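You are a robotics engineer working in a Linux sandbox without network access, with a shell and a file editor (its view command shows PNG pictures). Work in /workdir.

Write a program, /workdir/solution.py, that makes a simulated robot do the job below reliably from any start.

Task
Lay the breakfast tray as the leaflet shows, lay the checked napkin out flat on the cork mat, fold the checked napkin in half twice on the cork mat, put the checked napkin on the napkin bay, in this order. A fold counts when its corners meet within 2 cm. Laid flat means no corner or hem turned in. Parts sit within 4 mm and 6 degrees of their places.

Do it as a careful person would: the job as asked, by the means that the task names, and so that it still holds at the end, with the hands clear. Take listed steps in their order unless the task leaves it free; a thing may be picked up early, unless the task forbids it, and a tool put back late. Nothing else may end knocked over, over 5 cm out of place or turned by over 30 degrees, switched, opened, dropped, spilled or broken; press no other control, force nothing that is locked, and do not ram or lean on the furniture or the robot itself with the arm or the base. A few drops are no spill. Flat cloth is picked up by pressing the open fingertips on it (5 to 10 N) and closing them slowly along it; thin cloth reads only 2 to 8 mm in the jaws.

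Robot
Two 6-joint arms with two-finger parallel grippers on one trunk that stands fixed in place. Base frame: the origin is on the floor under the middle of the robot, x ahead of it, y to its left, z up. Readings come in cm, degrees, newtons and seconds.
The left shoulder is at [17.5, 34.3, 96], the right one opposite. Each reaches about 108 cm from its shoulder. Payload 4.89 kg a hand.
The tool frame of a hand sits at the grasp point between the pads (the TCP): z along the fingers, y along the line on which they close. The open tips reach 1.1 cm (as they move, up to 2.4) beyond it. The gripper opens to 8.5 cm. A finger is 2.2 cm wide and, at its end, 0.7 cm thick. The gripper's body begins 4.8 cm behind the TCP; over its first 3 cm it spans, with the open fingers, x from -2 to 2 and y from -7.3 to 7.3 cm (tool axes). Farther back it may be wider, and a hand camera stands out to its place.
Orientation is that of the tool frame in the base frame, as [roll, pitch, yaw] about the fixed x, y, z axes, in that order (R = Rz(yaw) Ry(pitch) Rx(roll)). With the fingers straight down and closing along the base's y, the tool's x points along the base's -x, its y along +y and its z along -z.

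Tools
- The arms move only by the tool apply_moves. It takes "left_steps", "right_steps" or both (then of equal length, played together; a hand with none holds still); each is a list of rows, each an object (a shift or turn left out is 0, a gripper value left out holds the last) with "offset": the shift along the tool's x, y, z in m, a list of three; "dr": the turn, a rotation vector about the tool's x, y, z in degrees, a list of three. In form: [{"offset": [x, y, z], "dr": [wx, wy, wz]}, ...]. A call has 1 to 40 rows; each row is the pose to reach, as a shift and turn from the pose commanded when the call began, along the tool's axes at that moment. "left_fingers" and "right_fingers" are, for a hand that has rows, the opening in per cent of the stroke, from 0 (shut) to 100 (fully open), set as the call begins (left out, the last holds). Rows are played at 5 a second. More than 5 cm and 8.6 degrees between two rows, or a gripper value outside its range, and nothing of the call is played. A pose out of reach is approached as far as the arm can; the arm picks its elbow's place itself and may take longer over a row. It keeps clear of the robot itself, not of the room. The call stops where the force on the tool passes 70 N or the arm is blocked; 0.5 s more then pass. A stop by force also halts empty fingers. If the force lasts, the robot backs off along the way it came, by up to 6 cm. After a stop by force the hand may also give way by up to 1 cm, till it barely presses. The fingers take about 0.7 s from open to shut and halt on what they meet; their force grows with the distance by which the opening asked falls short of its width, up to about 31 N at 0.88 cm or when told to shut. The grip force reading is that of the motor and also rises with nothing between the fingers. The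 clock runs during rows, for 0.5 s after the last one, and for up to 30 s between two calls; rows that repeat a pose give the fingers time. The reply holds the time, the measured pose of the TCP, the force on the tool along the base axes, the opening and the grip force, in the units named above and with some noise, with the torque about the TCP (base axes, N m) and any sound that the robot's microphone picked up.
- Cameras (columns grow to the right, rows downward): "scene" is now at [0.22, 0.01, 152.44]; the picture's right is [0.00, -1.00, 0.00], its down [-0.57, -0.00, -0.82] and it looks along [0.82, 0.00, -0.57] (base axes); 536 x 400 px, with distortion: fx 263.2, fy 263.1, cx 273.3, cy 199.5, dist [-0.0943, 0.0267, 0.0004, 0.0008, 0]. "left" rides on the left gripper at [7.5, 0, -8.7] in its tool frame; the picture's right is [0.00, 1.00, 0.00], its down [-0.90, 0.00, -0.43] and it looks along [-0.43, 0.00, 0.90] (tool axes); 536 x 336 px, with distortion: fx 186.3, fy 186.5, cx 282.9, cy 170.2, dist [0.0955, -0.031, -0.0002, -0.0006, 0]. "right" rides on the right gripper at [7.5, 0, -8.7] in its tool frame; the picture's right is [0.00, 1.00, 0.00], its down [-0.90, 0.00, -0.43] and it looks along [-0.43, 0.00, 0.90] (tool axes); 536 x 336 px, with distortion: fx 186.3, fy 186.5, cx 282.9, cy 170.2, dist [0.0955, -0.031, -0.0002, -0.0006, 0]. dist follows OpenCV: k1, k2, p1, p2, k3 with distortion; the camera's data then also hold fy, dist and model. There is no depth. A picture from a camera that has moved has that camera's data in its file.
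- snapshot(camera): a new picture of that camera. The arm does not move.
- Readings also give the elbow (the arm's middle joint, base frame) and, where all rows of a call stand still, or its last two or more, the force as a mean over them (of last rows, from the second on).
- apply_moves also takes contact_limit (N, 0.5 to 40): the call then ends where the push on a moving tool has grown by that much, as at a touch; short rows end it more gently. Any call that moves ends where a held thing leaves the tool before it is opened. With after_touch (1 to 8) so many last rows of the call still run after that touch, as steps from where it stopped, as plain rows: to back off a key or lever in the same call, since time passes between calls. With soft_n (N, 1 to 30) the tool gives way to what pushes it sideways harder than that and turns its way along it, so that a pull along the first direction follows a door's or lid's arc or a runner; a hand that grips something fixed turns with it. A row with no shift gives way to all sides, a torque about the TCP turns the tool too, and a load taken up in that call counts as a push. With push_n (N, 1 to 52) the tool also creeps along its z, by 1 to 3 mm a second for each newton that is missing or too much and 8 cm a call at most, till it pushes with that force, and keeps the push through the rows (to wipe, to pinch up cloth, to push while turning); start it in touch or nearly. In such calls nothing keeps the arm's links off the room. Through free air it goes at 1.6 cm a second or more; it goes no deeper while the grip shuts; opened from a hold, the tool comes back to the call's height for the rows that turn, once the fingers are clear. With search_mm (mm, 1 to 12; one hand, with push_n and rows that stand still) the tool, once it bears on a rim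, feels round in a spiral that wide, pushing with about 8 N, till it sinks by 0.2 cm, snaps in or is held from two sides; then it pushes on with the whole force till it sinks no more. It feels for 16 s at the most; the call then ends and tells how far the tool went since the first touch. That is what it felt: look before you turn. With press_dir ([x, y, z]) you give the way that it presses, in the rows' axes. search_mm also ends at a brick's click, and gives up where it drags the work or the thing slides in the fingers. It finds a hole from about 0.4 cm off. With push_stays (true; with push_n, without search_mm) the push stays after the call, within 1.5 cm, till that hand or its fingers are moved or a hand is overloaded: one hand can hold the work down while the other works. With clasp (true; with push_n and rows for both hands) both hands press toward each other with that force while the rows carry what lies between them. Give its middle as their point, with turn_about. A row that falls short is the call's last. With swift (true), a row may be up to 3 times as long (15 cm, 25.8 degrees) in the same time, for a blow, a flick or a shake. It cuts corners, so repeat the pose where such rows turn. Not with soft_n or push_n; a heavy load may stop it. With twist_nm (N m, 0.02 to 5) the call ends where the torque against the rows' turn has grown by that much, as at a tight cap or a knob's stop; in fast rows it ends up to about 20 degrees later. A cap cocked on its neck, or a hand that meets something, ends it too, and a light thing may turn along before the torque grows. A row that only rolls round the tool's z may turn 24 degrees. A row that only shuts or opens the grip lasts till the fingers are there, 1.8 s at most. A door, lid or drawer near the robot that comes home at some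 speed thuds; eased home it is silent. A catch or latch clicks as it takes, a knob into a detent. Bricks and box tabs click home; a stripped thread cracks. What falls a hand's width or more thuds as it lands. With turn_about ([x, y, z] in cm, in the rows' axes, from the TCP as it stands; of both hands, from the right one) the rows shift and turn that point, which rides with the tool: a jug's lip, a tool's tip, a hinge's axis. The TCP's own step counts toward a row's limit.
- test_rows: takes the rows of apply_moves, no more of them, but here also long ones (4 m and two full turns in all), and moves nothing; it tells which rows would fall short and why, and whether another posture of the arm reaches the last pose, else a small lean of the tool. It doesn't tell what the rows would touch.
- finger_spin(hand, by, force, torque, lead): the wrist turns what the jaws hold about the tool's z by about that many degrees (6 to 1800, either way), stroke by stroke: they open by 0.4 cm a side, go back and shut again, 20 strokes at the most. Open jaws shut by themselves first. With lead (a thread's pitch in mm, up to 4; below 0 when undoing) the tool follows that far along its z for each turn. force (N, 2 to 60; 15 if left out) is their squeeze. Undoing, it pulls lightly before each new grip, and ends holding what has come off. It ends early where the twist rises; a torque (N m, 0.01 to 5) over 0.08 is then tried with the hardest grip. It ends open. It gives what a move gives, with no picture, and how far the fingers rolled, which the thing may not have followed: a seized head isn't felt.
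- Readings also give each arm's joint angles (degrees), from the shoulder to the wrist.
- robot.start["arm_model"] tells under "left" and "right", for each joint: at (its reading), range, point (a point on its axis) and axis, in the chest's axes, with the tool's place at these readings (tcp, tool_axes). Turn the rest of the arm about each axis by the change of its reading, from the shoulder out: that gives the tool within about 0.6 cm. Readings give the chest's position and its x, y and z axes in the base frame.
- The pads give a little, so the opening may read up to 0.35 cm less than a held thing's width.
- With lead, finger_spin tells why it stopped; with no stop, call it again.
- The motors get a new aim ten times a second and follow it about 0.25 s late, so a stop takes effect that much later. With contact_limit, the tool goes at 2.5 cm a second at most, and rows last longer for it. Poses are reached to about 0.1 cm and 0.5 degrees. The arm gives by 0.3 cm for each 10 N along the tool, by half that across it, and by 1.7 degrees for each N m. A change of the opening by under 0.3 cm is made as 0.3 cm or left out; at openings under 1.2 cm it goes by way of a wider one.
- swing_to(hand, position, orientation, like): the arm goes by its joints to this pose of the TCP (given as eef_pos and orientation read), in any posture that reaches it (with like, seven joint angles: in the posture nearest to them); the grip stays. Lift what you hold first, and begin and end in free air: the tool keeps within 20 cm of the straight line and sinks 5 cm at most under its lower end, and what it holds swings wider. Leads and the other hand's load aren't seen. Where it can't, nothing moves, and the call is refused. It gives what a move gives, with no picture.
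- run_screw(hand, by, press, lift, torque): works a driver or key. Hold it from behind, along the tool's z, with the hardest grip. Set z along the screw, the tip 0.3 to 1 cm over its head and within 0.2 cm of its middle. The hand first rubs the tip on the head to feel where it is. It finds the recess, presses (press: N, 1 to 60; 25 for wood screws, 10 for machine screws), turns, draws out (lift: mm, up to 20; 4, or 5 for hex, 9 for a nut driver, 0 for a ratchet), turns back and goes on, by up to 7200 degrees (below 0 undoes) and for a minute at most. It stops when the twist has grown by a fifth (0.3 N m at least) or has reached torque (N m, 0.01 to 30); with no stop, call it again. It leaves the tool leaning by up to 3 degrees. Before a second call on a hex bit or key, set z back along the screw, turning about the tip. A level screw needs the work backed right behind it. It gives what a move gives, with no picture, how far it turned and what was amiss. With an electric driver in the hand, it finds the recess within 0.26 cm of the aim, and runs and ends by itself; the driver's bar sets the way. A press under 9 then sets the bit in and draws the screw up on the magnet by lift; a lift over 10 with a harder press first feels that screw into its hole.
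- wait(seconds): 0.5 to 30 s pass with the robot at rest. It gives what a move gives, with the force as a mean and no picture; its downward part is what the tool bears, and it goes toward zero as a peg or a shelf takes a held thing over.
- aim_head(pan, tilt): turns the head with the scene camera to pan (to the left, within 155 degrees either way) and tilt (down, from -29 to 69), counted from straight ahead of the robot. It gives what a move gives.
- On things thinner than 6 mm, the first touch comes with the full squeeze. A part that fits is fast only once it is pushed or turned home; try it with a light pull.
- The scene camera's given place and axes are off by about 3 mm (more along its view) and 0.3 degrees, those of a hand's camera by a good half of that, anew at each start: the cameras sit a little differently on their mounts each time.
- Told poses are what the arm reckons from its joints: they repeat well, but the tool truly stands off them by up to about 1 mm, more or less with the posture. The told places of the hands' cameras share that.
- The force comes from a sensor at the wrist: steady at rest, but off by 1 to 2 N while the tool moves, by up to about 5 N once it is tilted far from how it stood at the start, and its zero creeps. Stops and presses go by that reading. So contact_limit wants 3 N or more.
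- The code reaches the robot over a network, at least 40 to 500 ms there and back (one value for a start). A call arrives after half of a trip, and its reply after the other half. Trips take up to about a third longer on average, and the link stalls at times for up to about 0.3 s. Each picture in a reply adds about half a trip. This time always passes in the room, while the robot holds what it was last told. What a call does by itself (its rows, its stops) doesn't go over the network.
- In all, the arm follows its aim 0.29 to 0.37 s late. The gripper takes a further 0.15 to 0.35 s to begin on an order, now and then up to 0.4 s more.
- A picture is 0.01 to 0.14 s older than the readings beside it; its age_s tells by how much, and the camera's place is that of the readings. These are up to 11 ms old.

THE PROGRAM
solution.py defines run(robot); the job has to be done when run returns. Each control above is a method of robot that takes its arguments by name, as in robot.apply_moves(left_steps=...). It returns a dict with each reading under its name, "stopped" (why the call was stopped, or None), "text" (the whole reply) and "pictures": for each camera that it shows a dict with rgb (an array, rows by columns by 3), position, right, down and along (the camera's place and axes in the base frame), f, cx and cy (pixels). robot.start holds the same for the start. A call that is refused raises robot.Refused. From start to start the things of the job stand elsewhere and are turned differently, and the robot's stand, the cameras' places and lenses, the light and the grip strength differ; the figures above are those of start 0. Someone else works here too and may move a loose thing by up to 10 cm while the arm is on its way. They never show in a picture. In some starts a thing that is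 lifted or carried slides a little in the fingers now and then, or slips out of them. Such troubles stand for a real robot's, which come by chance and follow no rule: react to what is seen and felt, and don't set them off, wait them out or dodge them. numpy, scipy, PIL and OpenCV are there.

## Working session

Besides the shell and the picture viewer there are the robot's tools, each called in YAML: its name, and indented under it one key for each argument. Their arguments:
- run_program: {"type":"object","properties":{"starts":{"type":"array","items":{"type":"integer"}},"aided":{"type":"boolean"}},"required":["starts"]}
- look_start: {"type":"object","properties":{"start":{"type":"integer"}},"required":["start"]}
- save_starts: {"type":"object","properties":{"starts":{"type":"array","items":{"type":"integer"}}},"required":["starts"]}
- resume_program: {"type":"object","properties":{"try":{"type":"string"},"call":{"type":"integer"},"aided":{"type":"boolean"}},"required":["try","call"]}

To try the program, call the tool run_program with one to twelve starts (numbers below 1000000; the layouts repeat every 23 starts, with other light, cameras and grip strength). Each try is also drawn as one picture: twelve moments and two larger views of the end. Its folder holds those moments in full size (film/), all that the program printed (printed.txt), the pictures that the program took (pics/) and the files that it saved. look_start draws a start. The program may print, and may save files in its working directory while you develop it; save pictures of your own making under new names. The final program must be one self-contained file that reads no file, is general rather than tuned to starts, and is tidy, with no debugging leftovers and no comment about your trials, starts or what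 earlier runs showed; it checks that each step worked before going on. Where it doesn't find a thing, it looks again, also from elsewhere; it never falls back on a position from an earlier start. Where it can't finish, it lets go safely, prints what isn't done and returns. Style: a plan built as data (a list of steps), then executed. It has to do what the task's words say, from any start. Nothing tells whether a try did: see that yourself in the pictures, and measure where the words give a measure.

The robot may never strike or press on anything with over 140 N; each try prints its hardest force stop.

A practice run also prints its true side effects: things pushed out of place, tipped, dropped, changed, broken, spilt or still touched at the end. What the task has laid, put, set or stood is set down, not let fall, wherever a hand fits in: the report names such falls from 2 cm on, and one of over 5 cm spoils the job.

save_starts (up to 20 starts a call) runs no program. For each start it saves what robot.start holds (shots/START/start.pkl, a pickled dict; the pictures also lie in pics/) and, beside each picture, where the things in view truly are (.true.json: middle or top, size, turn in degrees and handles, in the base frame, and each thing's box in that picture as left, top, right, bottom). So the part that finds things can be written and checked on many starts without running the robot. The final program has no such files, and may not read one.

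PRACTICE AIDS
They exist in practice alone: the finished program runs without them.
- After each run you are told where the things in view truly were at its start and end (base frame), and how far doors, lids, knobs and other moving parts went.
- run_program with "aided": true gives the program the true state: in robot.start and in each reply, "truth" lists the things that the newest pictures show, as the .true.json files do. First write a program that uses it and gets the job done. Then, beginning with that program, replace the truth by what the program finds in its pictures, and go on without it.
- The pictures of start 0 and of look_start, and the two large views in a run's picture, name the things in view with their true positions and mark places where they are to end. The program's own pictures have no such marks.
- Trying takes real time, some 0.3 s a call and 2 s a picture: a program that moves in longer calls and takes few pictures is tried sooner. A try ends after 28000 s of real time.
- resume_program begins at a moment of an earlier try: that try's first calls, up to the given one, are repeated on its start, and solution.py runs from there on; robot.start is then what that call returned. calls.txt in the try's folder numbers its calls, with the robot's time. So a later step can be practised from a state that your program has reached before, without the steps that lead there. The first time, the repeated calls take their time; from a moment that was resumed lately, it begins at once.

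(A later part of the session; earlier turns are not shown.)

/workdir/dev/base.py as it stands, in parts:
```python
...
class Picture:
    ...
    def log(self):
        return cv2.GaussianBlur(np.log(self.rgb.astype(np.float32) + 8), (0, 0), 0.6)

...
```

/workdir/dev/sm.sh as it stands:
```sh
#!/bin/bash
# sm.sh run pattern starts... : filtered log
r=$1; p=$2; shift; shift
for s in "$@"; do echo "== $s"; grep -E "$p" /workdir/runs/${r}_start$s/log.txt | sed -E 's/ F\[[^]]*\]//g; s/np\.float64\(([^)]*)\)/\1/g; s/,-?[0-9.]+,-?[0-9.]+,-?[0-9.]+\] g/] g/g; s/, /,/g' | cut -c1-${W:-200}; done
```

```bash
cd /workdir/dev; W=260 ./sm.sh 050 'touched|sits|stance|TROUBLE|DONE|stop|mount|between|gripped' 262 259 271 | grep -v 'stop: the push' | head -150
```

```text
== 262
[20.4 c13] mount [0.06,-0.08,0.09] [-0.09,0.02,-0.01] 13 rms 0.03 tray [84.93,27.49,-0.18]
[23.2 c15] DONE find the tray,the mat and the parts:  [[78.2,2.0,74.1],[83.0,-9.4,74.3],[80.9,-2.1,79.2],[81.6,12.4,74.1]] 0.18
[33.0 c20]   between 0.5 [0.04,-0.02,0.0,0.0,0.0]
[35.5 c21] gripped: l [90.8,46.1,80.3] g2.59/36.5 [[78.2,2.0,74.1],[83.0,-9.4,74.3],[80.9,-2.1,79.2],[81.6,12.4,74.1]] 0.18
[44.4 c23]    stop: stopped in row 15 (left hand): the force on the tool changed by as much as was asked; the commanded pose now l
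[45.5 c24] touched 0.03: l [99.1,22.3,80.6] g2.59/36.4 [[78.2,2.0,74.1],[83.0,-9.4,74.3],[80.9,-2.1,79.2],[81.6,12.4,74.1]] 0.18
[50.8 c28]   sits salt shaker 0.56 [0.08,0.0,0.0,0.0,0.0] [99.6,22.3,77.8] 0
[50.8 c28] DONE lay the salt shaker on the tray:  [[78.2,2.0,74.1],[83.0,-9.4,74.3],[80.9,-2.1,79.2],[81.6,12.4,74.1]] 0.18
[58.5 c33]   between 0.5 [-0.04,-0.04,0.0,0.0,0.0]
[60.8 c34] gripped: l [97.4,51.4,81.4] g5.52/36.9 [[78.2,2.0,74.1],[83.0,-9.4,74.3],[80.9,-2.1,79.2],[81.6,12.4,74.1]] 0.18
[69.0 c36]    stop: stopped in row 12 (left hand): the force on the tool changed by as much as was asked; the commanded pose now l
[70.2 c37] touched 0.56: l [99.2,32.2,82.2] g5.52/37.0 [[78.2,2.0,74.1],[83.0,-9.4,74.3],[80.9,-2.1,79.2],[81.6,12.4,74.1]] 0.18
[74.4 c40]   sits juice glass 0 [0.0,0.0,0.0,0.0,0.0] [99.0,32.4,78.7] 8
[84.2 c46]   stance juice glass 0.46 [98.64,32.45,74.7,0.0,0.0] 0.52 [99.43,32.2,74.75,-1.73,-8.37] [99.0,32.4,78.7] 8
[84.2 c46] TROUBLE lay the juice glass on the tray the juice glass does not sit in its place
[106.0 c57] mount [0.05,-0.08,0.07] [-0.09,0.01,-0.01] 12 rms 0.01 tray [84.96,27.49,-0.21]
[116.2 c63]   stance juice glass 0.46 [98.73,32.49,74.73,0.0,0.0] 0.53 [99.36,32.19,74.82,-1.76,-8.09] [99.0,32.4,78.7] 8
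[130.1 c68]   between 0.5 [0.14,-0.02,0.0,0.0,0.0]
[132.6 c69] gripped: l [98.5,32.4,81.7] g5.45/36.7 [[78.2,2.0,74.1],[83.0,-9.4,74.3],[80.9,-2.1,79.2],[81.6,12.4,74.1]] 0.18
[141.5 c71]    stop: stopped in row 14 (left hand): the force on the tool changed by as much as was asked; the commanded pose now l
[142.6 c72] touched -0.10: l [99.3,32.2,81.5] g5.45/36.0 [[78.2,2.0,74.1],[83.0,-9.4,74.3],[80.9,-2.1,79.2],[81.6,12.4,74.1]] 0.18
[147.0 c76]   sits juice glass 0.52 [-0.02,-0.08,0.0,0.0,0.0] [99.4,32.2,78.4] 0
[147.0 c76] DONE lay the juice glass on the tray:  [[78.2,2.0,74.1],[83.0,-9.4,74.3],[80.9,-2.1,79.2],[81.6,12.4,74.1]] 0.18
[155.6 c81]   between 0.47 [-0.02,-0.06,0.0,0.0,0.0]
[158.1 c82] gripped: l [87.4,53.8,78.6] g4.75/36.2 [[78.2,2.0,74.1],[83.0,-9.4,74.3],[80.9,-2.1,79.2],[81.6,12.4,74.1]] 0.18
[166.8 c84]    stop: stopped in row 14 (left hand): the force on the tool changed by as much as was asked; the commanded pose now l
[167.9 c85] touched 0.00: l [91.0,22.4,78.8] g4.75/36.7 [[78.2,2.0,74.1],[83.0,-9.4,74.3],[80.9,-2.1,79.2],[81.6,12.4,74.1]] 0.18
[172.8 c89]   sits marmalade pot 0.64 [0.02,-0.08,0.0,0.0,0.0] [91.0,22.5,76.8] 0
[172.8 c89] DONE lay the marmalade pot on the tray:  [[78.2,2.0,74.1],[83.0,-9.4,74.3],[80.9,-2.1,79.2],[81.6,12.4,74.1]] 0.18
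[181.8 c94]   between 0.0 [0.0,0.0,0.0,0.0,0.0]
[181.8 c94] TROUBLE lay the egg cup on the tray the egg cup is not between the fingers
[200.7 c106] mount [0.05,-0.08,0.07] [-0.09,0.01,-0.01] 15 rms 0.02 tray [84.95,27.46,-0.23]
[211.7 c112]   stance egg cup 0.63 [72.96,57.35,74.42,0.0,0.0] 0.64 [72.78,57.35,74.32,-0.04,2.46] [72.9,57.4,76.3] 0
[226.9 c117]   between 0.51 [0.0,-0.04,0.0,0.0,0.0]
[229.3 c118] gripped: l [72.8,57.4,78.7] g4.56/36.6 [[78.2,2.0,74.1],[83.0,-9.4,74.3],[80.9,-2.1,79.2],[81.6,12.4,74.1]] 0.18
[237.4 c120]    stop: stopped in row 11 (left hand): the force on the tool changed by as much as was asked; the commanded pose now l
[238.5 c121] touched 0.63: l [90.7,32.4,79.6] g4.56/36.6 [[78.2,2.0,74.1],[83.0,-9.4,74.3],[80.9,-2.1,79.2],[81.6,12.4,74.1]] 0.18
[242.9 c124]   sits egg cup 0 [0.0,0.0,0.0,0.0,0.0] [90.5,32.5,76.8] 10
[252.2 c130]   stance egg cup 0.66 [90.19,32.53,74.84,0.0,0.0] 0.66 [90.61,32.49,74.87,-0.67,-6.92] [90.5,32.5,76.8] 10
[252.2 c130] TROUBLE lay the egg cup on the tray the egg cup does not sit in its place
[275.1 c141] mount [0.05,-0.07,0.05] [-0.1,0.0,-0.01] 11 rms 0.02 tray [84.93,27.46,-0.12]
[285.0 c147]   stance egg cup 0.66 [90.18,32.56,74.85,0.0,0.0] 0.66 [90.64,32.51,74.9,-0.74,-7.5] [90.5,32.5,76.8] 10
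[300.0 c152]   between 0.48 [0.22,-0.04,0.0,0.0,0.0]
[302.6 c153] gripped: l [90.2,32.5,79.2] g4.51/36.8 [[78.2,2.0,74.1],[83.0,-9.4,74.3],[80.9,-2.1,79.2],[81.6,12.4,74.1]] 0.18
[310.8 c155]    stop: stopped in row 11 (left hand): the force on the tool changed by as much as was asked; the commanded pose now l
[311.9 c156] touched 0.49: l [90.6,32.4,79.4] g4.51/36.7 [[78.2,2.0,74.1],[83.0,-9.4,74.3],[80.9,-2.1,79.2],[81.6,12.4,74.1]] 0.18
[316.4 c159]   sits egg cup 0 [0.0,0.0,0.0,0.0,0.0] [90.7,32.5,76.9] 14
[325.7 c165]   stance egg cup 0.66 [90.27,32.63,74.91,0.0,0.0] 0.67 [90.92,32.3,75.11,-5.36,-10.61] [90.7,32.5,76.9] 14
[325.7 c165] TROUBLE lay the egg cup on the tray the egg cup does not sit in its place
[349.0 c176] mount [0.05,-0.06,0.04] [-0.1,-0.0,-0.01] 11 rms 0.02 tray [84.94,27.45,-0.15]
[358.8 c182]   stance egg cup 0.66 [90.29,32.63,74.88,0.0,0.0] 0.67 [90.9,32.35,75.05,-4.75,-10.1] [90.7,32.5,76.9] 14
[376.5 c187]   between 0.52 [-0.06,0.04,0.0,0.0,0.0]
[379.0 c188] gripped: l [90.1,32.7,79.3] g4.63/36.6 [[78.2,2.0,74.1],[83.0,-9.4,74.3],[80.9,-2.1,79.2],[81.6,12.4,74.1]] 0.18
[387.2 c190]    stop: stopped in row 11 (left hand): the force on the tool changed by as much as was asked; the commanded pose now l
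[388.3 c191] touched 0.59: l [90.6,32.4,79.5] g4.63/36.7 [[78.2,2.0,74.1],[83.0,-9.4,74.3],[80.9,-2.1,79.2],[81.6,12.4,74.1]] 0.18
[392.8 c194]   sits egg cup 0 [0.0,0.0,0.0,0.0,0.0] [90.6,32.5,76.8] 11
[402.0 c200]   stance egg cup 0.67 [90.22,32.52,74.9,0.0,0.0] 0.67 [90.73,32.42,74.97,-1.63,-8.17] [90.6,32.5,76.8] 11
[402.0 c200] TROUBLE lay the egg cup on the tray the egg cup does not sit in its place
[425.0 c211] mount [0.04,-0.05,0.04] [-0.1,-0.01,-0.01] 11 rms 0.02 tray [84.95,27.41,-0.11]
[434.8 c217]   stance egg cup 0.66 [90.22,32.54,74.92,0.0,0.0] 0.67 [90.79,32.49,75.02,-0.68,-9.29] [90.6,32.5,76.8] 11
[451.7 c222]   between 0.58 [-0.08,-0.02,0.0,0.0,0.0]
[454.2 c223] gripped: l [90.0,32.4,79.4] g4.63/36.2 [[78.2,2.0,74.1],[83.0,-9.4,74.3],[80.9,-2.1,79.2],[81.6,12.4,74.1]] 0.18
[462.4 c225]    stop: stopped in row 11 (left hand): the force on the tool changed by as much as was asked; the commanded pose now l
[463.4 c226] touched 0.61: l [90.6,32.4,79.6] g4.63/36.9 [[78.2,2.0,74.1],[83.0,-9.4,74.3],[80.9,-2.1,79.2],[81.6,12.4,74.1]] 0.18
[467.9 c229]   sits egg cup 0 [0.0,0.0,0.0,0.0,0.0] [90.5,32.5,76.8] 10
[477.2 c235]   stance egg cup 0.66 [90.23,32.43,74.83,0.0,0.0] 0.67 [90.78,32.43,74.92,0.03,-8.9] [90.5,32.5,76.8] 10
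[477.2 c235] TROUBLE lay the egg cup on the tray the egg cup does not sit in its place
[500.4 c246] mount [0.04,-0.05,0.03] [-0.11,-0.01,-0.01] 11 rms 0.02 tray [84.94,27.44,-0.11]
[510.2 c252]   stance egg cup 0.66 [90.22,32.42,74.87,0.0,0.0] 0.67 [90.82,32.42,74.96,0.09,-9.63] [90.5,32.5,76.8] 10
[526.5 c257]   between 0.58 [-0.06,0.02,0.0,0.0,0.0]
[529.0 c258] gripped: l [90.0,32.4,79.2] g4.61/36.8 [[78.2,2.0,74.1],[83.0,-9.4,74.3],[80.9,-2.1,79.2],[81.6,12.4,74.1]] 0.18
[537.7 c260]    stop: stopped in row 13 (left hand): the force on the tool changed by as much as was asked; the commanded pose now l
[538.8 c261] touched 0.09: l [90.6,32.4,79.0] g4.61/36.9 [[78.2,2.0,74.1],[83.0,-9.4,74.3],[80.9,-2.1,79.2],[81.6,12.4,74.1]] 0.18
[543.3 c265]   sits egg cup 0.65 [0.0,0.02,0.0,0.0,0.0] [90.7,32.5,76.5] 0
[543.3 c265] DONE lay the egg cup on the tray:  [[78.2,2.0,74.1],[83.0,-9.4,74.3],[80.9,-2.1,79.2],[81.6,12.4,74.1]] 0.18
[552.4 c270]   between 0.37 [0.02,-0.02,0.0,0.0,0.0]
[554.7 c271] gripped: l [80.6,49.5,78.5] g1.61/36.8 [[78.2,2.0,74.1],[83.0,-9.4,74.3],[80.9,-2.1,79.2],[81.6,12.4,74.1]] 0.18
[563.4 c273]    stop: stopped in row 12 (left hand): the force on the tool changed by as much as was asked; the commanded pose now l
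[564.5 c274] touched 0.04: l [91.0,22.4,82.5] g1.61/36.4 [[78.2,2.0,74.1],[83.0,-9.4,74.3],[80.9,-2.1,79.2],[81.6,12.4,74.1]] 0.18
[569.3 c278]   sits marmalade pot lid 0.49 [0.04,0.06,0.0,0.0,0.0] [91.1,22.5,79.8] 0
[569.3 c278] DONE lay the marmalade pot lid on the tray:  [[78.2,2.0,74.1],[83.0,-9.4,74.3],[80.9,-2.1,79.2],[81.6,12.4,74.1]] 0.18
[578.3 c283]   between 0.51 [0.06,-0.02,0.0,0.0,0.0]
[580.8 c284] gripped: l [69.4,52.4,78.5] g4.25/36.3 [[78.2,2.0,74.1],[83.0,-9.4,74.3],[80.9,-2.1,79.2],[81.6,12.4,74.1]] 0.18
[589.9 c286]    stop: stopped in row 15 (left hand): the force on the tool changed by as much as was asked; the commanded pose now l
[591.0 c287] touched -0.10: l [90.5,32.4,80.8] g4.25/37.0 [[78.2,2.0,74.1],[83.0,-9.4,74.3],[80.9,-2.1,79.2],[81.6,12.4,74.1]] 0.18
[595.5 c291]   sits boiled egg 0.54 [0.0,-0.06,0.0,0.0,0.0] [90.7,32.5,79.9] 2
[595.5 c291] DONE lay the boiled egg on the tray:  [[78.2,2.0,74.1],[83.0,-9.4,74.3],[80.9,-2.1,79.2],[81.6,12.4,74.1]] 0.18
[604.3 c294]    stop: stopped in row 8 (left hand): the force on the tool changed by as much as was asked; the commanded pose now li
[606.8 c295] DONE feel for the table's edge:  [[78.2,2.0,74.1],[83.0,-9.4,74.3],[80.9,-2.1,79.2],[81.6,12.4,74.1]] 0.18
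[648.7 c317]    stop: stopped in row 4 (right hand): the force on the tool changed by as much as was asked; the commanded pose now l
[693.1 c335]    stop: stopped in row 4 (left hand): the force on the tool changed by as much as was asked; the commanded pose now li
[736.8 c358] DONE lay the napkin out flat:  [[97.8,-24.6,74.7],[97.8,5.4,75.2],[66.7,5.7,74.1],[67.0,-25.6,74.1]] 0.98
[769.6 c374] DONE fold the napkin in half:  [[64.3,-23.4,74.1],[64.6,8.1,74.1],[66.1,8.5,74.3],[64.1,-22.8,74.1]] 0.51
[789.4 c383] DONE turn the folded napkin:  [[63.5,6.3,74.1],[94.4,9.2,74.1],[95.1,7.8,74.3],[64.0,6.5,74.1]] 0.51
[837.5 c408] DONE fold the napkin in half again:  [[66.6,6.5,74.3],[68.3,8.4,75.0],[67.7,8.0,74.1],[67.1,6.8,74.3]] 0.27
[842.9 c411] DONE look where the tray stands:  [[66.6,6.5,74.3],[68.3,8.4,75.0],[67.7,8.0,74.1],[67.1,6.8,74.3]] 0.27
[888.0 c432] DONE put the napkin on the napkin bay:  [[68.7,35.5,74.9],[69.9,36.7,76.1],[69.4,37.2,74.7],[69.6,35.6,74.9]] 0.27
[893.0 c435] DONE check the napkin in the bay:  [[68.7,35.5,74.9],[69.9,36.7,76.1],[69.4,37.2,74.7],[69.6,35.6,74.9]] 0.27
== 259
[20.7 c13] mount [-0.04,0.07,0.26] [-0.23,-0.1,0.02] 16 rms 0.02 tray [90.03,22.47,0.27]
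[23.5 c15] DONE find the tray,the mat and the parts:  [[80.8,-7.4,74.1],[88.0,-18.9,74.3],[84.6,-14.7,78.1],[81.0,1.2,74.1]] 0.2
[32.8 c20]   between 0.52 [-0.16,0.04,0.0,0.0,0.0]
[35.3 c21] gripped: l [97.7,41.8,80.1] g2.64/28.1 [[80.8,-7.4,74.1],[88.0,-18.9,74.3],[84.6,-14.7,78.1],[81.0,1.2,74.1]] 0.2
[44.1 c23]    stop: stopped in row 14 (left hand): the force on the tool changed by as much as was asked; the commanded pose now l
[45.2 c24] touched 0.30: l [104.0,17.4,80.6] g2.55/28.1 [[80.8,-7.4,74.1],[88.0,-18.9,74.3],[84.6,-14.7,78.1],[81.0,1.2,74.1]] 0.2
[49.7 c27]   sits salt shaker 0 [0.0,0.0,0.0,0.0,0.0] [104.7,17.2,77.8] 0
[59.0 c33]   stance salt shaker 0.53 [104.79,17.21,74.74,0.0,0.0] 0.53 [104.8,17.21,74.75,0.02,-0.17] [104.7,17.2,77.8] 0
[59.0 c33] DONE lay the salt shaker on the tray:  [[80.8,-7.4,74.1],[88.0,-18.9,74.3],[84.6,-14.7,78.1],[81.0,1.2,74.1]] 0.2
[69.5 c38]   between 0.51 [0.08,-0.06,0.0,0.0,0.0]
[72.0 c39] gripped: l [102.5,48.8,81.4] g5.43/27.4 [[80.8,-7.4,74.1],[88.0,-18.9,74.3],[84.6,-14.7,78.1],[81.0,1.2,74.1]] 0.2
[80.7 c41]    stop: stopped in row 14 (left hand): the force on the tool changed by as much as was asked; the commanded pose now l
[81.8 c42] touched 0.01: l [104.3,27.3,81.6] g5.43/27.8 [[80.8,-7.4,74.1],[88.0,-18.9,74.3],[84.6,-14.7,78.1],[81.0,1.2,74.1]] 0.2
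[86.3 c46]   sits juice glass 0.61 [0.1,-0.16,0.0,0.0,0.0] [104.4,27.2,78.4] 0
[86.3 c46] DONE lay the juice glass on the tray:  [[80.8,-7.4,74.1],[88.0,-18.9,74.3],[84.6,-14.7,78.1],[81.0,1.2,74.1]] 0.2
[94.7 c51]   between 0.57 [-0.04,0.02,0.0,0.0,0.0]
[97.0 c52] gripped: l [92.0,47.8,78.6] g4.8/27.5 [[80.8,-7.4,74.1],[88.0,-18.9,74.3],[84.6,-14.7,78.1],[81.0,1.2,74.1]] 0.2
[105.8 c54]    stop: stopped in row 14 (left hand): the force on the tool changed by as much as was asked; the commanded pose now l
[106.9 c55] touched 0.03: l [96.0,17.6,78.9] g4.8/27.9 [[80.8,-7.4,74.1],[88.0,-18.9,74.3],[84.6,-14.7,78.1],[81.0,1.2,74.1]] 0.2
[111.5 c59]   sits marmalade pot 0.76 [0.04,0.0,0.0,0.0,0.0] [96.1,17.4,76.8] 0
[111.5 c59] DONE lay the marmalade pot on the tray:  [[80.8,-7.4,74.1],[88.0,-18.9,74.3],[84.6,-14.7,78.1],[81.0,1.2,74.1]] 0.2
[120.2 c64]   between 0.58 [-0.06,0.02,0.0,0.0,0.0]
[122.8 c65] gripped: l [81.8,47.1,78.8] g4.65/27.7 [[80.8,-7.4,74.1],[88.0,-18.9,74.3],[84.6,-14.7,78.1],[81.0,1.2,74.1]] 0.2
[131.1 c67]    stop: stopped in row 12 (left hand): the force on the tool changed by as much as was asked; the commanded pose now l
[132.2 c68] touched 0.61: l [95.6,27.5,79.6] g4.65/27.6 [[80.8,-7.4,74.1],[88.0,-18.9,74.3],[84.6,-14.7,78.1],[81.0,1.2,74.1]] 0.2
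[136.9 c71]   sits egg cup 0 [0.0,0.0,0.0,0.0,0.0] [95.5,27.5,76.8] 11
[146.1 c77]   stance egg cup 0.68 [95.29,27.58,74.67,0.0,0.0] 0.74 [95.91,27.4,74.73,-3.02,-10.1] [95.5,27.5,76.8] 11
[146.1 c77] TROUBLE lay the egg cup on the tray the egg cup does not sit in its place
[169.8 c88] mount [-0.03,0.07,0.26] [-0.23,-0.09,0.02] 12 rms 0.03 tray [90.12,22.34,0.49]
[179.5 c94]   stance egg cup 0.68 [95.27,27.61,74.66,0.0,0.0] 0.74 [95.91,27.42,74.71,-3.0,-10.26] [95.5,27.5,76.8] 11
[196.5 c99]   between 0.58 [0.06,-0.02,0.0,0.0,0.0]
[199.0 c100] gripped: l [95.2,27.6,78.9] g4.56/28.0 [[80.8,-7.4,74.1],[88.0,-18.9,74.3],[84.6,-14.7,78.1],[81.0,1.2,74.1]] 0.2
[207.6 c102]    stop: stopped in row 13 (left hand): the force on the tool changed by as much as was asked; the commanded pose now l
[208.7 c103] touched 0.36: l [95.7,27.4,79.2] g4.56/27.7 [[80.8,-7.4,74.1],[88.0,-18.9,74.3],[84.6,-14.7,78.1],[81.0,1.2,74.1]] 0.2
[213.4 c106]   sits egg cup 0 [0.0,0.0,0.0,0.0,0.0] [95.6,27.4,76.5] 0
[222.7 c112]   stance egg cup 0.73 [95.65,27.35,74.39,0.0,0.0] 0.73 [95.67,27.36,74.39,0.09,-0.36] [95.6,27.4,76.5] 0
[222.7 c112] DONE lay the egg cup on the tray:  [[80.8,-7.4,74.1],[88.0,-18.9,74.3],[84.6,-14.7,78.1],[81.0,1.2,74.1]] 0.2
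[237.2 c117]   between 0.42 [-0.08,0.04,0.0,0.0,0.0]
[239.5 c118] gripped: l [87.1,41.5,78.4] g1.56/27.8 [[80.8,-7.4,74.1],[88.0,-18.9,74.3],[84.6,-14.7,78.1],[81.0,1.2,74.1]] 0.2
[247.9 c120]    stop: stopped in row 12 (left hand): the force on the tool changed by as much as was asked; the commanded pose now l
[249.0 c121] touched 0.04: l [96.0,17.6,82.5] g1.56/27.8 [[80.8,-7.4,74.1],[88.0,-18.9,74.3],[84.6,-14.7,78.1],[81.0,1.2,74.1]] 0.2
[254.0 c125]   sits marmalade pot lid 0.51 [0.08,0.02,0.0,0.0,0.0] [96.2,17.5,79.8] 0
[254.0 c125] DONE lay the marmalade pot lid on the tray:  [[80.8,-7.4,74.1],[88.0,-18.9,74.3],[84.6,-14.7,78.1],[81.0,1.2,74.1]] 0.2
[262.6 c130]   between 0.6 [0.04,0.04,0.0,0.0,0.0]
[264.8 c131] gripped: l [75.6,40.4,78.5] g4.23/27.4 [[80.8,-7.4,74.1],[88.0,-18.9,74.3],[84.6,-14.7,78.1],[81.0,1.2,74.1]] 0.2
[273.5 c133]    stop: stopped in row 13 (left hand): the force on the tool changed by as much as was asked; the commanded pose now l
[274.6 c134] touched 0.02: l [95.5,27.4,81.0] g4.23/27.5 [[80.8,-7.4,74.1],[88.0,-18.9,74.3],[84.6,-14.7,78.1],[81.0,1.2,74.1]] 0.2
[279.3 c138]   sits boiled egg 0.61 [-0.1,0.06,0.0,0.0,0.0] [95.6,27.4,79.9] 2
[279.3 c138] DONE lay the boiled egg on the tray:  [[80.8,-7.4,74.1],[88.0,-18.9,74.3],[84.6,-14.7,78.1],[81.0,1.2,74.1]] 0.2
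[288.2 c141]    stop: stopped in row 10 (left hand): the force on the tool changed by as much as was asked; the commanded pose now l
```

```bash
cd /workdir/runs; for s in 262 259 271; do echo == $s; grep -E 'grips|carried|touched|gripped|sits|hover' 050_start$s/log.txt | sed -E 's/ \[\[.*//; s/, /,/g' | cut -c1-170 | head -70; done | head -150
```

```text
== 262
[23.2 c15]   grips [90.63,46.11,80.27,2.78,15.98,0.78] 1.36 [99.12,22.28,80.47,-11.95,15.65,-3.31] 1.36
[27.6 c17]   hover salt shaker 0.52 [91.17,46.13,74.4,0.0,0.0]
[35.5 c21] gripped: l [90.8,46.1,80.3,3.0,16.1,1.0] F[-0.8,1.1,1.4] g2.59/36.5
[40.9 c22] carried: l [99.0,22.2,82.8,-12.2,15.5,-3.5] F[-0.4,0.7,-0.3] g2.59/36.9
[45.5 c24] touched 0.03: l [99.1,22.3,80.6,-11.7,15.7,-3.2] F[-1.1,0.8,0.3] g2.59/36.4
[50.8 c28]   sits salt shaker 0.56 [0.08,0.0,0.0,0.0,0.0] [99.6,22.3,77.8] 0
[50.8 c28]   grips [97.32,51.25,81.36,5.79,11.94,1.21] 1.42 [99.2,32.22,81.56,-5.99,11.93,-1.25] 1.42
[54.3 c30]   hover juice glass 0.54 [97.45,51.33,74.4,0.0,0.0]
[60.8 c34] gripped: l [97.4,51.4,81.4,5.5,11.8,1.1] F[-0.6,0.0,2.9] g5.52/36.9
[66.1 c35] carried: l [99.2,32.2,83.9,-5.9,11.8,-1.5] F[-0.9,0.4,-0.8] g5.52/36.8
[70.2 c37] touched 0.56: l [99.2,32.2,82.2,-6.0,12.4,-1.0] F[-0.2,0.2,0.5] g5.52/37.0
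[74.4 c40]   sits juice glass 0 [0.0,0.0,0.0,0.0,0.0] [99.0,32.4,78.7] 8
[116.2 c63]   grips [98.39,32.41,81.71,-5.9,20.02,-2.99] 1.18 [99.23,32.2,81.56,-6.0,11.93,-1.25] 1.42
[126.2 c65]   hover juice glass 0.55 [99.44,32.11,74.82,-1.76,-8.09]
[132.6 c69] gripped: l [98.5,32.4,81.7,-5.6,19.8,-3.0] F[-0.5,0.5,0.6] g5.45/36.7
[138.0 c70] carried: l [99.2,32.2,83.9,-6.0,12.0,-1.3] F[-0.5,0.4,-0.8] g5.45/37.5
[142.6 c72] touched -0.10: l [99.3,32.2,81.5,-6.0,12.0,-1.3] F[-0.3,0.0,0.5] g5.45/36.0
[147.0 c76]   sits juice glass 0.52 [-0.02,-0.08,0.0,0.0,0.0] [99.4,32.2,78.4] 0
[147.0 c76]   grips [87.31,53.95,78.59,8.36,0.0,0.0] 1.5 [90.99,22.44,78.79,-12.96,0.0,0.0] 1.5
[150.4 c78]   hover marmalade pot 0.61 [87.35,53.91,74.4,0.0,0.0]
[158.1 c82] gripped: l [87.4,53.8,78.6,8.5,-0.3,-0.1] F[0.2,0.0,0.1] g4.75/36.2
[163.5 c83] carried: l [90.9,22.4,81.0,-13.1,0.2,0.1] F[0.0,0.6,-0.9] g4.75/36.7
[167.9 c85] touched 0.00: l [91.0,22.4,78.8,-13.0,0.2,0.1] F[0.0,-0.5,0.4] g4.75/36.7
[172.8 c89]   sits marmalade pot 0.64 [0.02,-0.08,0.0,0.0,0.0] [91.0,22.5,76.8] 0
[172.8 c89]   grips [79.29,56.35,78.72,-38.92,0.0,0.0] 1.17 [90.6,32.45,78.92,-6.44,0.0,0.0] 1.5
[176.6 c91]   hover egg cup 0.53 [79.25,56.39,74.4,0.0,0.0]
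[211.7 c112]   grips [72.96,57.35,78.74,22.91,0.0,0.0] 1.43 [90.6,32.42,78.92,-6.46,0.0,0.0] 1.5
[221.8 c114]   hover egg cup 0.58 [72.84,57.31,74.42,0.0,0.0]
[229.3 c118] gripped: l [72.8,57.4,78.7,22.5,-0.3,-0.0] F[0.2,-0.4,-0.3] g4.56/36.6
[234.6 c119] carried: l [90.6,32.4,81.2,-6.4,0.3,0.1] F[-0.4,0.2,-0.2] g4.56/37.3
[238.5 c121] touched 0.63: l [90.7,32.4,79.6,-6.4,-0.2,0.0] F[-0.3,-0.5,-0.2] g4.56/36.6
[242.9 c124]   sits egg cup 0 [0.0,0.0,0.0,0.0,0.0] [90.5,32.5,76.8] 10
[285.0 c147]   grips [90.18,32.56,79.17,-6.4,0.0,0.0] 1.5 [90.57,32.43,78.92,-6.46,0.0,0.0] 1.5
[295.1 c149]   hover egg cup 0.59 [90.16,32.54,74.85,0.0,0.0]
[302.6 c153] gripped: l [90.2,32.5,79.2,-6.3,-0.1,0.0] F[0.1,-0.2,-0.3] g4.51/36.8
[307.9 c154] carried: l [90.5,32.4,81.2,-6.8,-0.1,0.0] F[0.1,-0.2,-0.7] g4.51/37.3
[311.9 c156] touched 0.49: l [90.6,32.4,79.4,-6.6,0.0,0.0] F[0.2,-0.1,0.3] g4.51/36.7
[316.4 c159]   sits egg cup 0 [0.0,0.0,0.0,0.0,0.0] [90.7,32.5,76.9] 14
[358.8 c182]   grips [90.14,32.7,79.28,-26.49,10.1,-4.75] 1.27 [90.58,32.41,78.92,-6.47,0.0,0.0] 1.5
[371.6 c184]   hover egg cup 0.63 [90.82,32.35,75.05,-4.75,-10.1]
[379.0 c188] gripped: l [90.1,32.7,79.3,-26.2,10.4,-5.1] F[-0.2,0.4,-0.3] g4.63/36.6
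[384.4 c189] carried: l [90.6,32.4,81.2,-6.3,-0.1,-0.1] F[0.4,-0.1,-0.8] g4.63/36.9
[388.3 c191] touched 0.59: l [90.6,32.4,79.5,-6.3,-0.0,-0.1] F[0.2,-0.5,0.2] g4.63/36.7
[392.8 c194]   sits egg cup 0 [0.0,0.0,0.0,0.0,0.0] [90.6,32.5,76.8] 11
[434.8 c217]   grips [90.1,32.54,79.28,-6.4,9.29,-0.68] 1.41 [90.59,32.38,78.92,-6.49,0.0,0.0] 1.5
[446.7 c219]   hover egg cup 0.63 [90.71,32.45,75.02,-0.68,-9.29]
[454.2 c223] gripped: l [90.0,32.4,79.4,-6.6,9.3,-0.6] F[0.3,-0.2,-0.3] g4.63/36.2
[459.6 c224] carried: l [90.7,32.4,81.3,-6.6,-0.3,-0.3] F[0.0,-0.8,-0.7] g4.63/36.3
[463.4 c226] touched 0.61: l [90.6,32.4,79.6,-6.4,-0.2,-0.3] F[0.1,-0.6,-0.2] g4.63/36.9
[467.9 c229]   sits egg cup 0 [0.0,0.0,0.0,0.0,0.0] [90.5,32.5,76.8] 10
[510.2 c252]   grips [90.09,32.41,79.22,3.56,9.63,0.09] 1.33 [90.57,32.41,78.92,-6.47,0.0,0.0] 1.5
[521.6 c254]   hover egg cup 0.64 [90.74,32.38,74.96,0.09,-9.63]
[529.0 c258] gripped: l [90.0,32.4,79.2,3.5,9.8,0.1] F[-0.4,-0.1,0.4] g4.61/36.8
[534.4 c259] carried: l [90.6,32.4,81.2,-6.3,-0.2,0.2] F[0.1,-1.0,-0.7] g4.61/36.3
[538.8 c261] touched 0.09: l [90.6,32.4,79.0,-6.3,-0.2,0.1] F[0.1,-1.0,-0.1] g4.61/36.9
[543.3 c265]   sits egg cup 0.65 [0.0,0.02,0.0,0.0,0.0] [90.7,32.5,76.5] 0
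[543.3 c265]   grips [80.61,49.45,78.48,5.7,0.0,0.0] 1.5 [91.01,22.36,82.46,-13.01,0.0,0.0] 1.5
[546.4 c267]   hover marmalade pot lid 0.52 [80.65,49.49,74.4,0.0,0.0]
[554.7 c271] gripped: l [80.6,49.5,78.5,5.5,-0.3,0.1] F[0.7,-1.2,0.4] g1.61/36.8
[560.3 c272] carried: l [91.0,22.4,84.3,-12.8,0.5,-0.1] F[-0.5,-1.0,-0.8] g1.61/36.6
[564.5 c274] touched 0.04: l [91.0,22.4,82.5,-12.7,-0.0,-0.1] F[0.2,-0.8,0.2] g1.61/36.4
[569.3 c278]   sits marmalade pot lid 0.49 [0.04,0.06,0.0,0.0,0.0] [91.1,22.5,79.8] 0
[569.3 c278]   grips [69.49,52.37,78.57,9.28,0.0,0.0] 1.5 [90.57,32.43,80.97,-6.46,0.0,0.0] 1.5
[573.2 c280]   hover boiled egg 0.56 [69.47,52.31,74.7,0.0,0.0]
[580.8 c284] gripped: l [69.4,52.4,78.5,9.3,-0.2,0.1] F[0.3,-0.8,-0.3] g4.25/36.3
[586.2 c285] carried: l [90.6,32.4,83.3,-6.4,0.1,-0.1] F[-0.3,-0.8,-1.2] g4.25/37.1
[591.0 c287] touched -0.10: l [90.5,32.4,80.8,-6.3,0.1,-0.1] F[0.0,-0.6,0.0] g4.25/37.0
[595.5 c291]   sits boiled egg 0.54 [0.0,-0.06,0.0,0.0,0.0] [90.7,32.5,79.9] 2
== 259
[23.5 c15]   grips [97.61,41.81,80.15,-0.12,28.0,-0.06] 1.06 [103.98,17.46,80.35,-14.06,27.16,-6.8] 1.06
[27.4 c17]   hover salt shaker 0.63 [98.47,41.81,74.4,0.0,0.0]
[35.3 c21] gripped: l [97.7,41.8,80.1,-0.1,27.8,0.1] F[-0.2,-0.3,-0.6] g2.64/28.1
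[40.6 c22] carried: l [104.0,17.4,82.7,-13.9,27.1,-6.8] F[-0.3,0.3,-1.7] g2.55/27.6
[45.2 c24] touched 0.30: l [104.0,17.4,80.6,-13.9,27.2,-6.8] F[0.2,0.5,-0.8] g2.55/28.1
[49.7 c27]   sits salt shaker 0 [0.0,0.0,0.0,0.0,0.0] [104.7,17.2,77.8] 0
[59.0 c33]   grips [102.51,48.89,81.37,4.08,23.94,1.71] 1.18 [104.28,27.3,81.57,-8.51,23.74,-3.55] 1.18
[65.4 c35]   hover juice glass 0.59 [102.53,48.83,74.4,0.0,0.0]
[72.0 c39] gripped: l [102.5,48.8,81.4,4.3,24.0,1.6] F[-0.3,1.2,1.9] g5.43/27.4
[77.3 c40] carried: l [104.3,27.3,83.8,-8.4,23.4,-3.2] F[0.2,0.3,-2.8] g5.43/28.1
[81.8 c42] touched 0.01: l [104.3,27.3,81.6,-8.3,23.9,-3.8] F[0.4,0.9,-1.0] g5.43/27.8
[86.3 c46]   sits juice glass 0.61 [0.1,-0.16,0.0,0.0,0.0] [104.4,27.2,78.4] 0
[86.3 c46]   grips [91.97,47.9,78.58,3.93,7.98,0.55] 1.46 [95.99,17.51,78.78,-15.22,7.72,-2.1] 1.46
[89.5 c48]   hover marmalade pot 0.68 [92.11,47.87,74.4,0.0,0.0]
[97.0 c52] gripped: l [92.0,47.8,78.6,4.2,7.9,0.4] F[0.6,0.0,0.0] g4.8/27.5
[102.4 c53] carried: l [96.0,17.4,81.1,-15.4,7.8,-2.5] F[0.2,0.2,-1.2] g4.8/27.4
[106.9 c55] touched 0.03: l [96.0,17.6,78.9,-15.4,7.8,-1.9] F[0.3,-0.2,0.2] g4.8/27.9
[111.5 c59]   sits marmalade pot 0.76 [0.04,0.0,0.0,0.0,0.0] [96.1,17.4,76.8] 0
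[111.5 c59]   grips [81.91,47.06,78.72,3.82,3.99,0.27] 1.49 [95.6,27.48,78.92,-9.2,3.95,-0.64] 1.49
[115.1 c61]   hover egg cup 0.64 [81.89,47.09,74.4,0.0,0.0]
[122.8 c65] gripped: l [81.8,47.1,78.8,3.7,4.0,0.4] F[-0.3,0.2,2.5] g4.65/27.7
[128.1 c66] carried: l [95.6,27.5,81.3,-9.1,4.1,-0.9] F[-0.4,1.3,-0.4] g4.65/28.0
[132.2 c68] touched 0.61: l [95.6,27.5,79.6,-9.1,4.1,-0.9] F[-0.4,0.1,-0.2] g4.65/27.6
[136.9 c71]   sits egg cup 0 [0.0,0.0,0.0,0.0,0.0] [95.5,27.5,76.8] 11
[179.5 c94]   grips [95.1,27.66,78.94,-19.23,14.04,-4.32] 1.26 [95.67,27.38,78.92,-9.26,3.95,-0.64] 1.49
[191.4 c96]   hover egg cup 0.71 [95.99,27.42,74.71,-3.0,-10.26]
[199.0 c100] gripped: l [95.2,27.6,78.9,-19.5,14.1,-4.4] F[-0.1,-0.2,-0.4] g4.56/28.0
[204.4 c101] carried: l [95.7,27.4,81.2,-9.0,4.2,-1.0] F[-0.1,0.0,-0.2] g4.56/27.7
[208.7 c103] touched 0.36: l [95.7,27.4,79.2,-9.5,3.8,-0.5] F[0.5,0.1,0.6] g4.56/27.7
[213.4 c106]   sits egg cup 0 [0.0,0.0,0.0,0.0,0.0] [95.6,27.4,76.5] 0
[222.7 c112]   grips [87.05,41.45,78.46,-0.39,8.0,-0.05] 1.46 [95.91,17.54,82.44,-15.22,7.72,-2.1] 1.46
[231.9 c114]   hover marmalade pot lid 0.58 [87.27,41.47,74.4,0.0,0.0]
[239.5 c118] gripped: l [87.1,41.5,78.4,-0.5,8.0,0.0] F[0.4,0.1,0.7] g1.56/27.8
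[245.0 c119] carried: l [96.0,17.5,84.2,-15.1,7.5,-2.4] F[-0.3,0.4,-0.3] g1.56/27.7
[249.0 c121] touched 0.04: l [96.0,17.6,82.5,-15.1,7.7,-2.0] F[-0.8,0.1,0.5] g1.56/27.8
[254.0 c125]   sits marmalade pot lid 0.51 [0.08,0.02,0.0,0.0,0.0] [96.2,17.5,79.8] 0
[254.0 c125]   grips [75.76,40.39,78.57,-1.32,4.0,-0.09] 1.49 [95.53,27.37,80.97,-9.28,3.95,-0.64] 1.49
[257.5 c127]   hover boiled egg 0.6 [75.77,40.41,74.7,0.0,0.0]
[264.8 c131] gripped: l [75.6,40.4,78.5,-1.1,3.9,-0.1] F[0.5,1.1,-0.1] g4.23/27.4
[270.2 c132] carried: l [95.5,27.4,83.1,-9.4,3.9,-0.8] F[-0.2,-0.2,-0.6] g4.23/27.7
[274.6 c134] touched 0.02: l [95.5,27.4,81.0,-9.4,3.9,-0.8] F[-0.4,-0.2,0.4] g4.23/27.5
[279.3 c138]   sits boiled egg 0.61 [-0.1,0.06,0.0,0.0,0.0] [95.6,27.4,79.9] 2
== 271
[24.4 c15]   grips [93.74,53.88,80.3,7.71,11.89,1.61] 1.42 [99.24,32.31,80.5,-5.93,11.94,-1.24] 1.42
[28.7 c17]   hover salt shaker 0.54 [94.14,53.94,74.4,0.0,0.0]
[37.3 c21] gripped: l [93.8,53.9,80.3,7.7,11.9,1.8] F[0.2,-0.2,0.9] g2.58/42.8
[42.8 c22] carried: l [99.2,32.4,83.0,-5.9,11.9,-1.6] F[0.3,0.0,-1.0] g2.58/42.8
[47.6 c24] touched 0.02: l [99.2,32.4,80.5,-5.8,11.9,-1.5] F[0.2,-0.9,0.3] g2.58/43.2
[53.2 c28]   sits salt shaker 0.61 [0.16,0.02,0.0,0.0,0.0] [99.6,32.3,77.8] 0
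[53.2 c28]   grips [98.67,60.7,81.36,11.41,11.76,2.37] 1.42 [99.2,42.29,81.56,0.18,12.0,0.04] 1.42
[56.6 c30]   hover juice glass 0.53 [98.76,60.62,74.4,0.0,0.0]
[63.8 c34] gripped: l [98.8,60.6,81.4,11.4,11.8,2.3] F[0.4,0.1,2.5] g5.51/42.3
[69.3 c35] carried: l [99.2,42.3,83.8,0.3,12.0,0.3] F[0.5,-0.4,-1.4] g5.51/42.2
[73.3 c37] touched 0.57: l [99.3,42.3,82.2,0.4,12.1,0.3] F[0.6,-0.8,0.1] g5.51/42.6
[78.2 c40]   sits juice glass 0 [0.0,0.0,0.0,0.0,0.0] [99.0,42.2,78.6] 7
[121.8 c63]   grips [98.45,42.15,81.64,20.29,14.85,5.23] 1.2 [99.21,42.3,81.56,0.19,8.0,0.03] 1.46
[130.2 c65]   hover juice glass 0.49 [99.33,42.43,74.74,2.45,-7.34]
[137.1 c69] gripped: l [98.4,42.1,81.7,20.3,15.1,4.9] F[0.3,-1.0,0.6] g5.43/43.1
[142.6 c70] carried: l [99.2,42.3,83.9,0.4,7.8,0.1] F[0.1,-0.8,-0.7] g5.43/42.5
[147.5 c72] touched -0.14: l [99.2,42.3,81.5,0.4,7.9,0.1] F[0.2,-0.4,0.2] g5.43/42.6
[152.3 c76]   sits juice glass 0.41 [-0.12,-0.12,0.0,0.0,0.0] [99.2,42.3,78.4] 0
[162.6 c82]   grips [88.24,60.46,78.59,12.65,0.0,0.0] 1.5 [91.01,32.5,78.79,-6.37,0.0,0.0] 1.5
[170.9 c84]   hover marmalade pot 0.65 [88.32,60.36,74.4,0.0,0.0]
[179.0 c88] gripped: l [88.3,60.4,78.6,12.7,-0.2,0.1] F[0.4,-0.3,0.4] g4.71/42.3
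[184.4 c89] carried: l [90.9,32.5,81.2,-6.7,0.1,-0.0] F[0.1,0.2,-1.3] g4.71/42.0
[189.1 c91] touched 0.01: l [91.0,32.5,78.8,-6.2,-0.0,-0.0] F[-0.1,0.1,0.2] g4.71/41.9
[193.9 c95]   sits marmalade pot 0.69 [0.04,-0.08,0.0,0.0,0.0] [91.1,32.5,76.8] 0
[193.9 c95]   grips [78.1,60.28,78.72,4.23,0.0,0.0] 1.39 [90.58,42.5,78.92,0.34,0.0,0.0] 1.5
[197.7 c97]   hover egg cup 0.56 [78.08,60.24,74.4,0.0,0.0]
[205.7 c101] gripped: l [78.1,60.2,78.7,4.3,-0.1,-0.4] F[-0.3,-0.2,0.6] g4.64/43.0
[211.2 c102] carried: l [90.6,42.4,81.2,0.3,0.0,-0.0] F[-0.1,-0.1,-0.4] g4.64/42.2
[215.9 c104] touched -0.01: l [90.7,42.6,78.9,0.3,0.0,-0.1] F[0.2,-0.2,0.5] g4.64/42.3
[220.9 c108]   sits egg cup 0.67 [0.06,0.06,0.0,0.0,0.0] [90.7,42.6,76.5] 0
[220.9 c108]   grips [83.0,54.28,78.48,9.06,0.0,0.0] 1.5 [91.05,32.42,82.46,-6.42,0.0,0.0] 1.5
[224.0 c110]   hover marmalade pot lid 0.55 [83.08,54.26,74.4,0.0,0.0]
[260.2 c131]   grips [88.81,57.6,78.58,10.67,0.0,0.0] 1.5 [91.05,32.42,82.46,-6.42,0.0,0.0] 1.5
[267.5 c133]   hover marmalade pot lid 0.54 [88.79,57.62,74.5,0.0,0.0]
[276.2 c137] gripped: l [88.8,57.6,78.6,10.8,-0.1,-0.0] F[0.0,0.1,0.5] g1.56/42.6
[281.9 c138] carried: l [91.0,32.4,84.3,-6.3,0.1,-0.1] F[-0.3,-0.4,-0.2] g1.56/42.4
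[286.0 c140] touched 0.12: l [91.0,32.4,82.6,-6.3,0.1,-0.1] F[0.0,-0.4,0.4] g1.56/42.7
```

```bash
cd /workdir/runs; for d in 049_start* 050_start*; do python3 - $d <<'E'
import sys,re,json
d=sys.argv[1]; L=open(d+'/log.txt').read().split('\n')
g=None
for i,l in enumerate(L):
    if '  grips' in l: g=re.findall(r'\[[^\]]*\]',l)[1:]
    if 'touched' in l:
        hi=float(re.search(r'touched (\S+):',l).group(1)); F=re.search(r'F(\[[^\]]*\])',l).group(1)
        s=next((x for x in L[i:] if 'sits' in x),'')
        name=re.search(r'sits (\D+)',s).group(1) if s else ''
        t=json.loads(g[0]); p=json.loads(g[1])
        if 'cup' in name or 'glass' in name: print(d[-3:],name[:9],f"hi {hi:5.2f} F{F:20s} take x{t[0]:.0f} yaw{t[3]:4.0f} lean{t[4]:4.0f},{t[5]:4.0f} put x{p[0]:.0f} yaw{p[3]:4.0f} lean{p[4]:4.0f},{p[5]:4.0f}", s.split(']')[-1])
E
done | sort -k2,2 -k5,5n
```

```text
235 egg cup  hi -0.44 F[-0.5,0.2,0.6]       take x77 yaw   9 lean   0,   0 put x91 yaw  -6 lean   0,   0  0
237 egg cup  hi -0.02 F[0.1,0.5,0.3]        take x80 yaw  -8 lean   0,   0 put x91 yaw -13 lean   0,   0  0
245 egg cup  hi -0.01 F[0.3,-0.2,0.7]       take x86 yaw  -4 lean   4,  -0 put x95 yaw  -9 lean   4,  -1  0
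261 egg cup  hi -0.01 F[0.1,0.2,0.5]        take x78 yaw  53 lean   0,   0 put x91 yaw -10 lean   0,   0  0
265 egg cup  hi -0.01 F[0.3,-0.2,0.4]       take x77 yaw  -5 lean   0,   0 put x90 yaw -10 lean   0,   0  0
271 egg cup  hi -0.01 F[0.2,-0.2,0.5]       take x78 yaw   4 lean   0,   0 put x91 yaw   0 lean   0,   0  0
232 egg cup  hi  0.00 F[0.3,0.3,0.9]        take x78 yaw  50 lean   0,   0 put x91 yaw  -6 lean   0,   0  0
243 egg cup  hi -0.00 F[-0.1,0.2,-0.6]      take x78 yaw  11 lean   0,   0 put x91 yaw  -3 lean   0,   0  0
264 egg cup  hi  0.00 F[-0.6,-0.1,0.8]      take x77 yaw   4 lean   0,   0 put x91 yaw -10 lean   0,   0  0
234 egg cup  hi  0.01 F[0.4,-0.2,0.4]       take x77 yaw   5 lean   0,   0 put x91 yaw -10 lean   0,   0  0
236 egg cup  hi  0.01 F[0.1,-0.2,0.4]       take x82 yaw   4 lean   4,   0 put x96 yaw  -9 lean   4,  -1  0
249 egg cup  hi  0.01 F[-0.1,-0.1,0.2]      take x79 yaw -39 lean   0,   0 put x91 yaw -13 lean   0,   0  0
267 egg cup  hi  0.01 F[-0.8,0.1,1.0]       take x77 yaw  69 lean   0,   0 put x91 yaw  -6 lean   0,   0  0
269 egg cup  hi  0.01 F[0.0,0.3,0.6]        take x78 yaw  40 lean   0,   0 put x91 yaw  -6 lean   0,   0  0
274 egg cup  hi  0.01 F[0.1,-0.5,0.1]       take x76 yaw   0 lean   0,   0 put x91 yaw -13 lean   0,   0  0
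275 egg cup  hi  0.01 F[0.5,0.1,0.2]        take x78 yaw   2 lean   0,   0 put x91 yaw  -3 lean   0,   0  0
248 egg cup  hi  0.02 F[-0.4,0.0,0.2]       take x78 yaw   4 lean   0,   0 put x91 yaw   0 lean   0,   0  0
268 egg cup  hi  0.02 F[0.7,0.3,0.4]        take x86 yaw  -4 lean   4,  -0 put x96 yaw  -9 lean   4,  -1  0
230 egg cup  hi  0.03 F[0.1,0.1,1.0]        take x80 yaw   8 lean   0,   0 put x91 yaw  -6 lean   0,   0  0
231 egg cup  hi  0.03 F[-0.5,0.4,0.0]       take x78 yaw  47 lean   0,   0 put x91 yaw -10 lean   0,   0  0
233 egg cup  hi  0.03 F[0.1,-0.1,0.1]       take x81 yaw   1 lean   0,   0 put x91 yaw -13 lean   0,   0  0
263 egg cup  hi  0.03 F[-0.7,-0.1,-0.1]     take x80 yaw  10 lean   0,   0 put x91 yaw  -6 lean   0,   0  0
262 egg cup  hi  0.09 F[0.1,-1.0,-0.1]      take x90 yaw   4 lean  10,   0 put x91 yaw  -6 lean   0,   0  0
259 egg cup  hi  0.36 F[0.5,0.1,0.6]        take x95 yaw -19 lean  14,  -4 put x96 yaw  -9 lean   4,  -1  0
262 egg cup  hi  0.49 F[0.2,-0.1,0.3]       take x90 yaw  -6 lean   0,   0 put x91 yaw  -6 lean   0,   0  14
262 egg cup  hi  0.59 F[0.2,-0.5,0.2]       take x90 yaw -26 lean  10,  -5 put x91 yaw  -6 lean   0,   0  11
259 egg cup  hi  0.61 F[-0.4,0.1,-0.2]      take x82 yaw   4 lean   4,   0 put x96 yaw  -9 lean   4,  -1  11
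262 egg cup  hi  0.61 F[0.1,-0.6,-0.2]      take x90 yaw  -6 lean   9,  -1 put x91 yaw  -6 lean   0,   0  10
262 egg cup  hi  0.63 F[-0.3,-0.5,-0.2]     take x73 yaw  23 lean   0,   0 put x91 yaw  -6 lean   0,   0  10
235 juice gla hi -0.18 F[-0.2,-0.3,0.1]      take x99 yaw  44 lean  12,  16 put x99 yaw  -6 lean  12,  -1  0
271 juice gla hi -0.14 F[0.2,-0.4,0.2]       take x98 yaw  20 lean  15,   5 put x99 yaw   0 lean   8,   0  0
262 juice gla hi -0.10 F[-0.3,0.0,0.5]       take x98 yaw  -6 lean  20,  -3 put x99 yaw  -6 lean  12,  -1  0
249 juice gla hi -0.04 F[0.0,0.3,0.6]        take x98 yaw -12 lean  23,  -5 put x99 yaw -12 lean  16,  -3  0
231 juice gla hi -0.01 F[-1.1,1.4,0.9]       take x98 yaw   2 lean  12,   0 put x99 yaw  -9 lean  12,  -2  0
233 juice gla hi -0.01 F[1.1,-1.4,-0.1]      take x98 yaw  -1 lean  16,  -0 put x99 yaw -12 lean  16,  -3  0
268 juice gla hi -0.01 F[1.4,-0.1,-0.8]      take x103 yaw   3 lean  24,   1 put x104 yaw  -8 lean  24,  -4  0
269 juice gla hi -0.01 F[-0.5,-0.7,0.5]      take x98 yaw   7 lean  12,   1 put x99 yaw  -6 lean  12,  -1  0
232 juice gla hi  0.01 F[0.4,0.1,0.8]        take x98 yaw   6 lean  12,   1 put x99 yaw  -6 lean  12,  -1  0
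234 juice gla hi  0.01 F[-0.5,-0.6,0.3]      take x98 yaw   4 lean  12,   1 put x99 yaw  -9 lean  12,  -2  0
237 juice gla hi  0.01 F[0.1,0.2,-0.7]       take x100 yaw  -1 lean  16,  -0 put x99 yaw -12 lean  16,  -3  0
245 juice gla hi  0.01 F[0.5,0.2,0.7]        take x103 yaw   3 lean  24,   1 put x104 yaw  -9 lean  24,  -4  0
259 juice gla hi  0.01 F[0.4,0.9,-1.0]       take x103 yaw   4 lean  24,   2 put x104 yaw  -9 lean  24,  -4  0
263 juice gla hi  0.01 F[-1.2,0.1,1.1]       take x98 yaw   6 lean  12,   1 put x99 yaw  -6 lean  12,  -1  0
265 juice gla hi  0.01 F[0.5,-0.2,-0.3]      take x98 yaw   3 lean  12,   1 put x99 yaw  -9 lean  12,  -2  0
274 juice gla hi  0.01 F[0.5,-0.6,-0.5]      take x98 yaw  -1 lean  16,  -0 put x99 yaw -12 lean  16,  -3  0
275 juice gla hi  0.01 F[0.0,-0.4,1.0]       take x98 yaw  10 lean  12,   2 put x99 yaw  -3 lean  12,  -1  0
236 juice gla hi  0.02 F[0.9,0.4,0.6]        take x102 yaw   4 lean  24,   2 put x104 yaw  -9 lean  24,  -4  0
243 juice gla hi  0.02 F[0.2,-0.8,-0.3]      take x98 yaw   9 lean   8,   1 put x99 yaw  -3 lean   8,  -0  0
264 juice gla hi  0.02 F[0.2,0.5,0.1]        take x97 yaw   2 lean  12,   1 put x99 yaw  -9 lean  12,  -2  0
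267 juice gla hi  0.02 F[-1.2,0.3,0.4]       take x97 yaw   6 lean  12,   1 put x99 yaw  -6 lean  12,  -1  0
230 juice gla hi  0.03 F[0.9,-1.0,0.1]       take x98 yaw   6 lean  12,   1 put x99 yaw  -6 lean  12,  -1  0
248 juice gla hi  0.03 F[-0.4,-0.1,0.5]      take x99 yaw  11 lean  12,   2 put x99 yaw   0 lean  12,   0  0
261 juice gla hi  0.05 F[-0.5,0.4,0.3]       take x98 yaw   1 lean  12,   0 put x99 yaw  -9 lean  12,  -2  0
262 juice gla hi  0.56 F[-0.2,0.2,0.5]       take x97 yaw   6 lean  12,   1 put x99 yaw  -6 lean  12,  -1  8
271 juice gla hi  0.57 F[0.6,-0.8,0.1]       take x99 yaw  11 lean  12,   2 put x99 yaw   0 lean  12,   0  7
249 juice gla hi  0.59 F[-0.1,0.4,0.4]       take x97 yaw  -1 lean  16,  -0 put x99 yaw -12 lean  16,  -3  8
235 juice gla hi  1.89 F[-0.7,-0.4,0.7]      take x98 yaw   6 lean  12,   1 put x99 yaw  -6 lean  12,  -1  8
```

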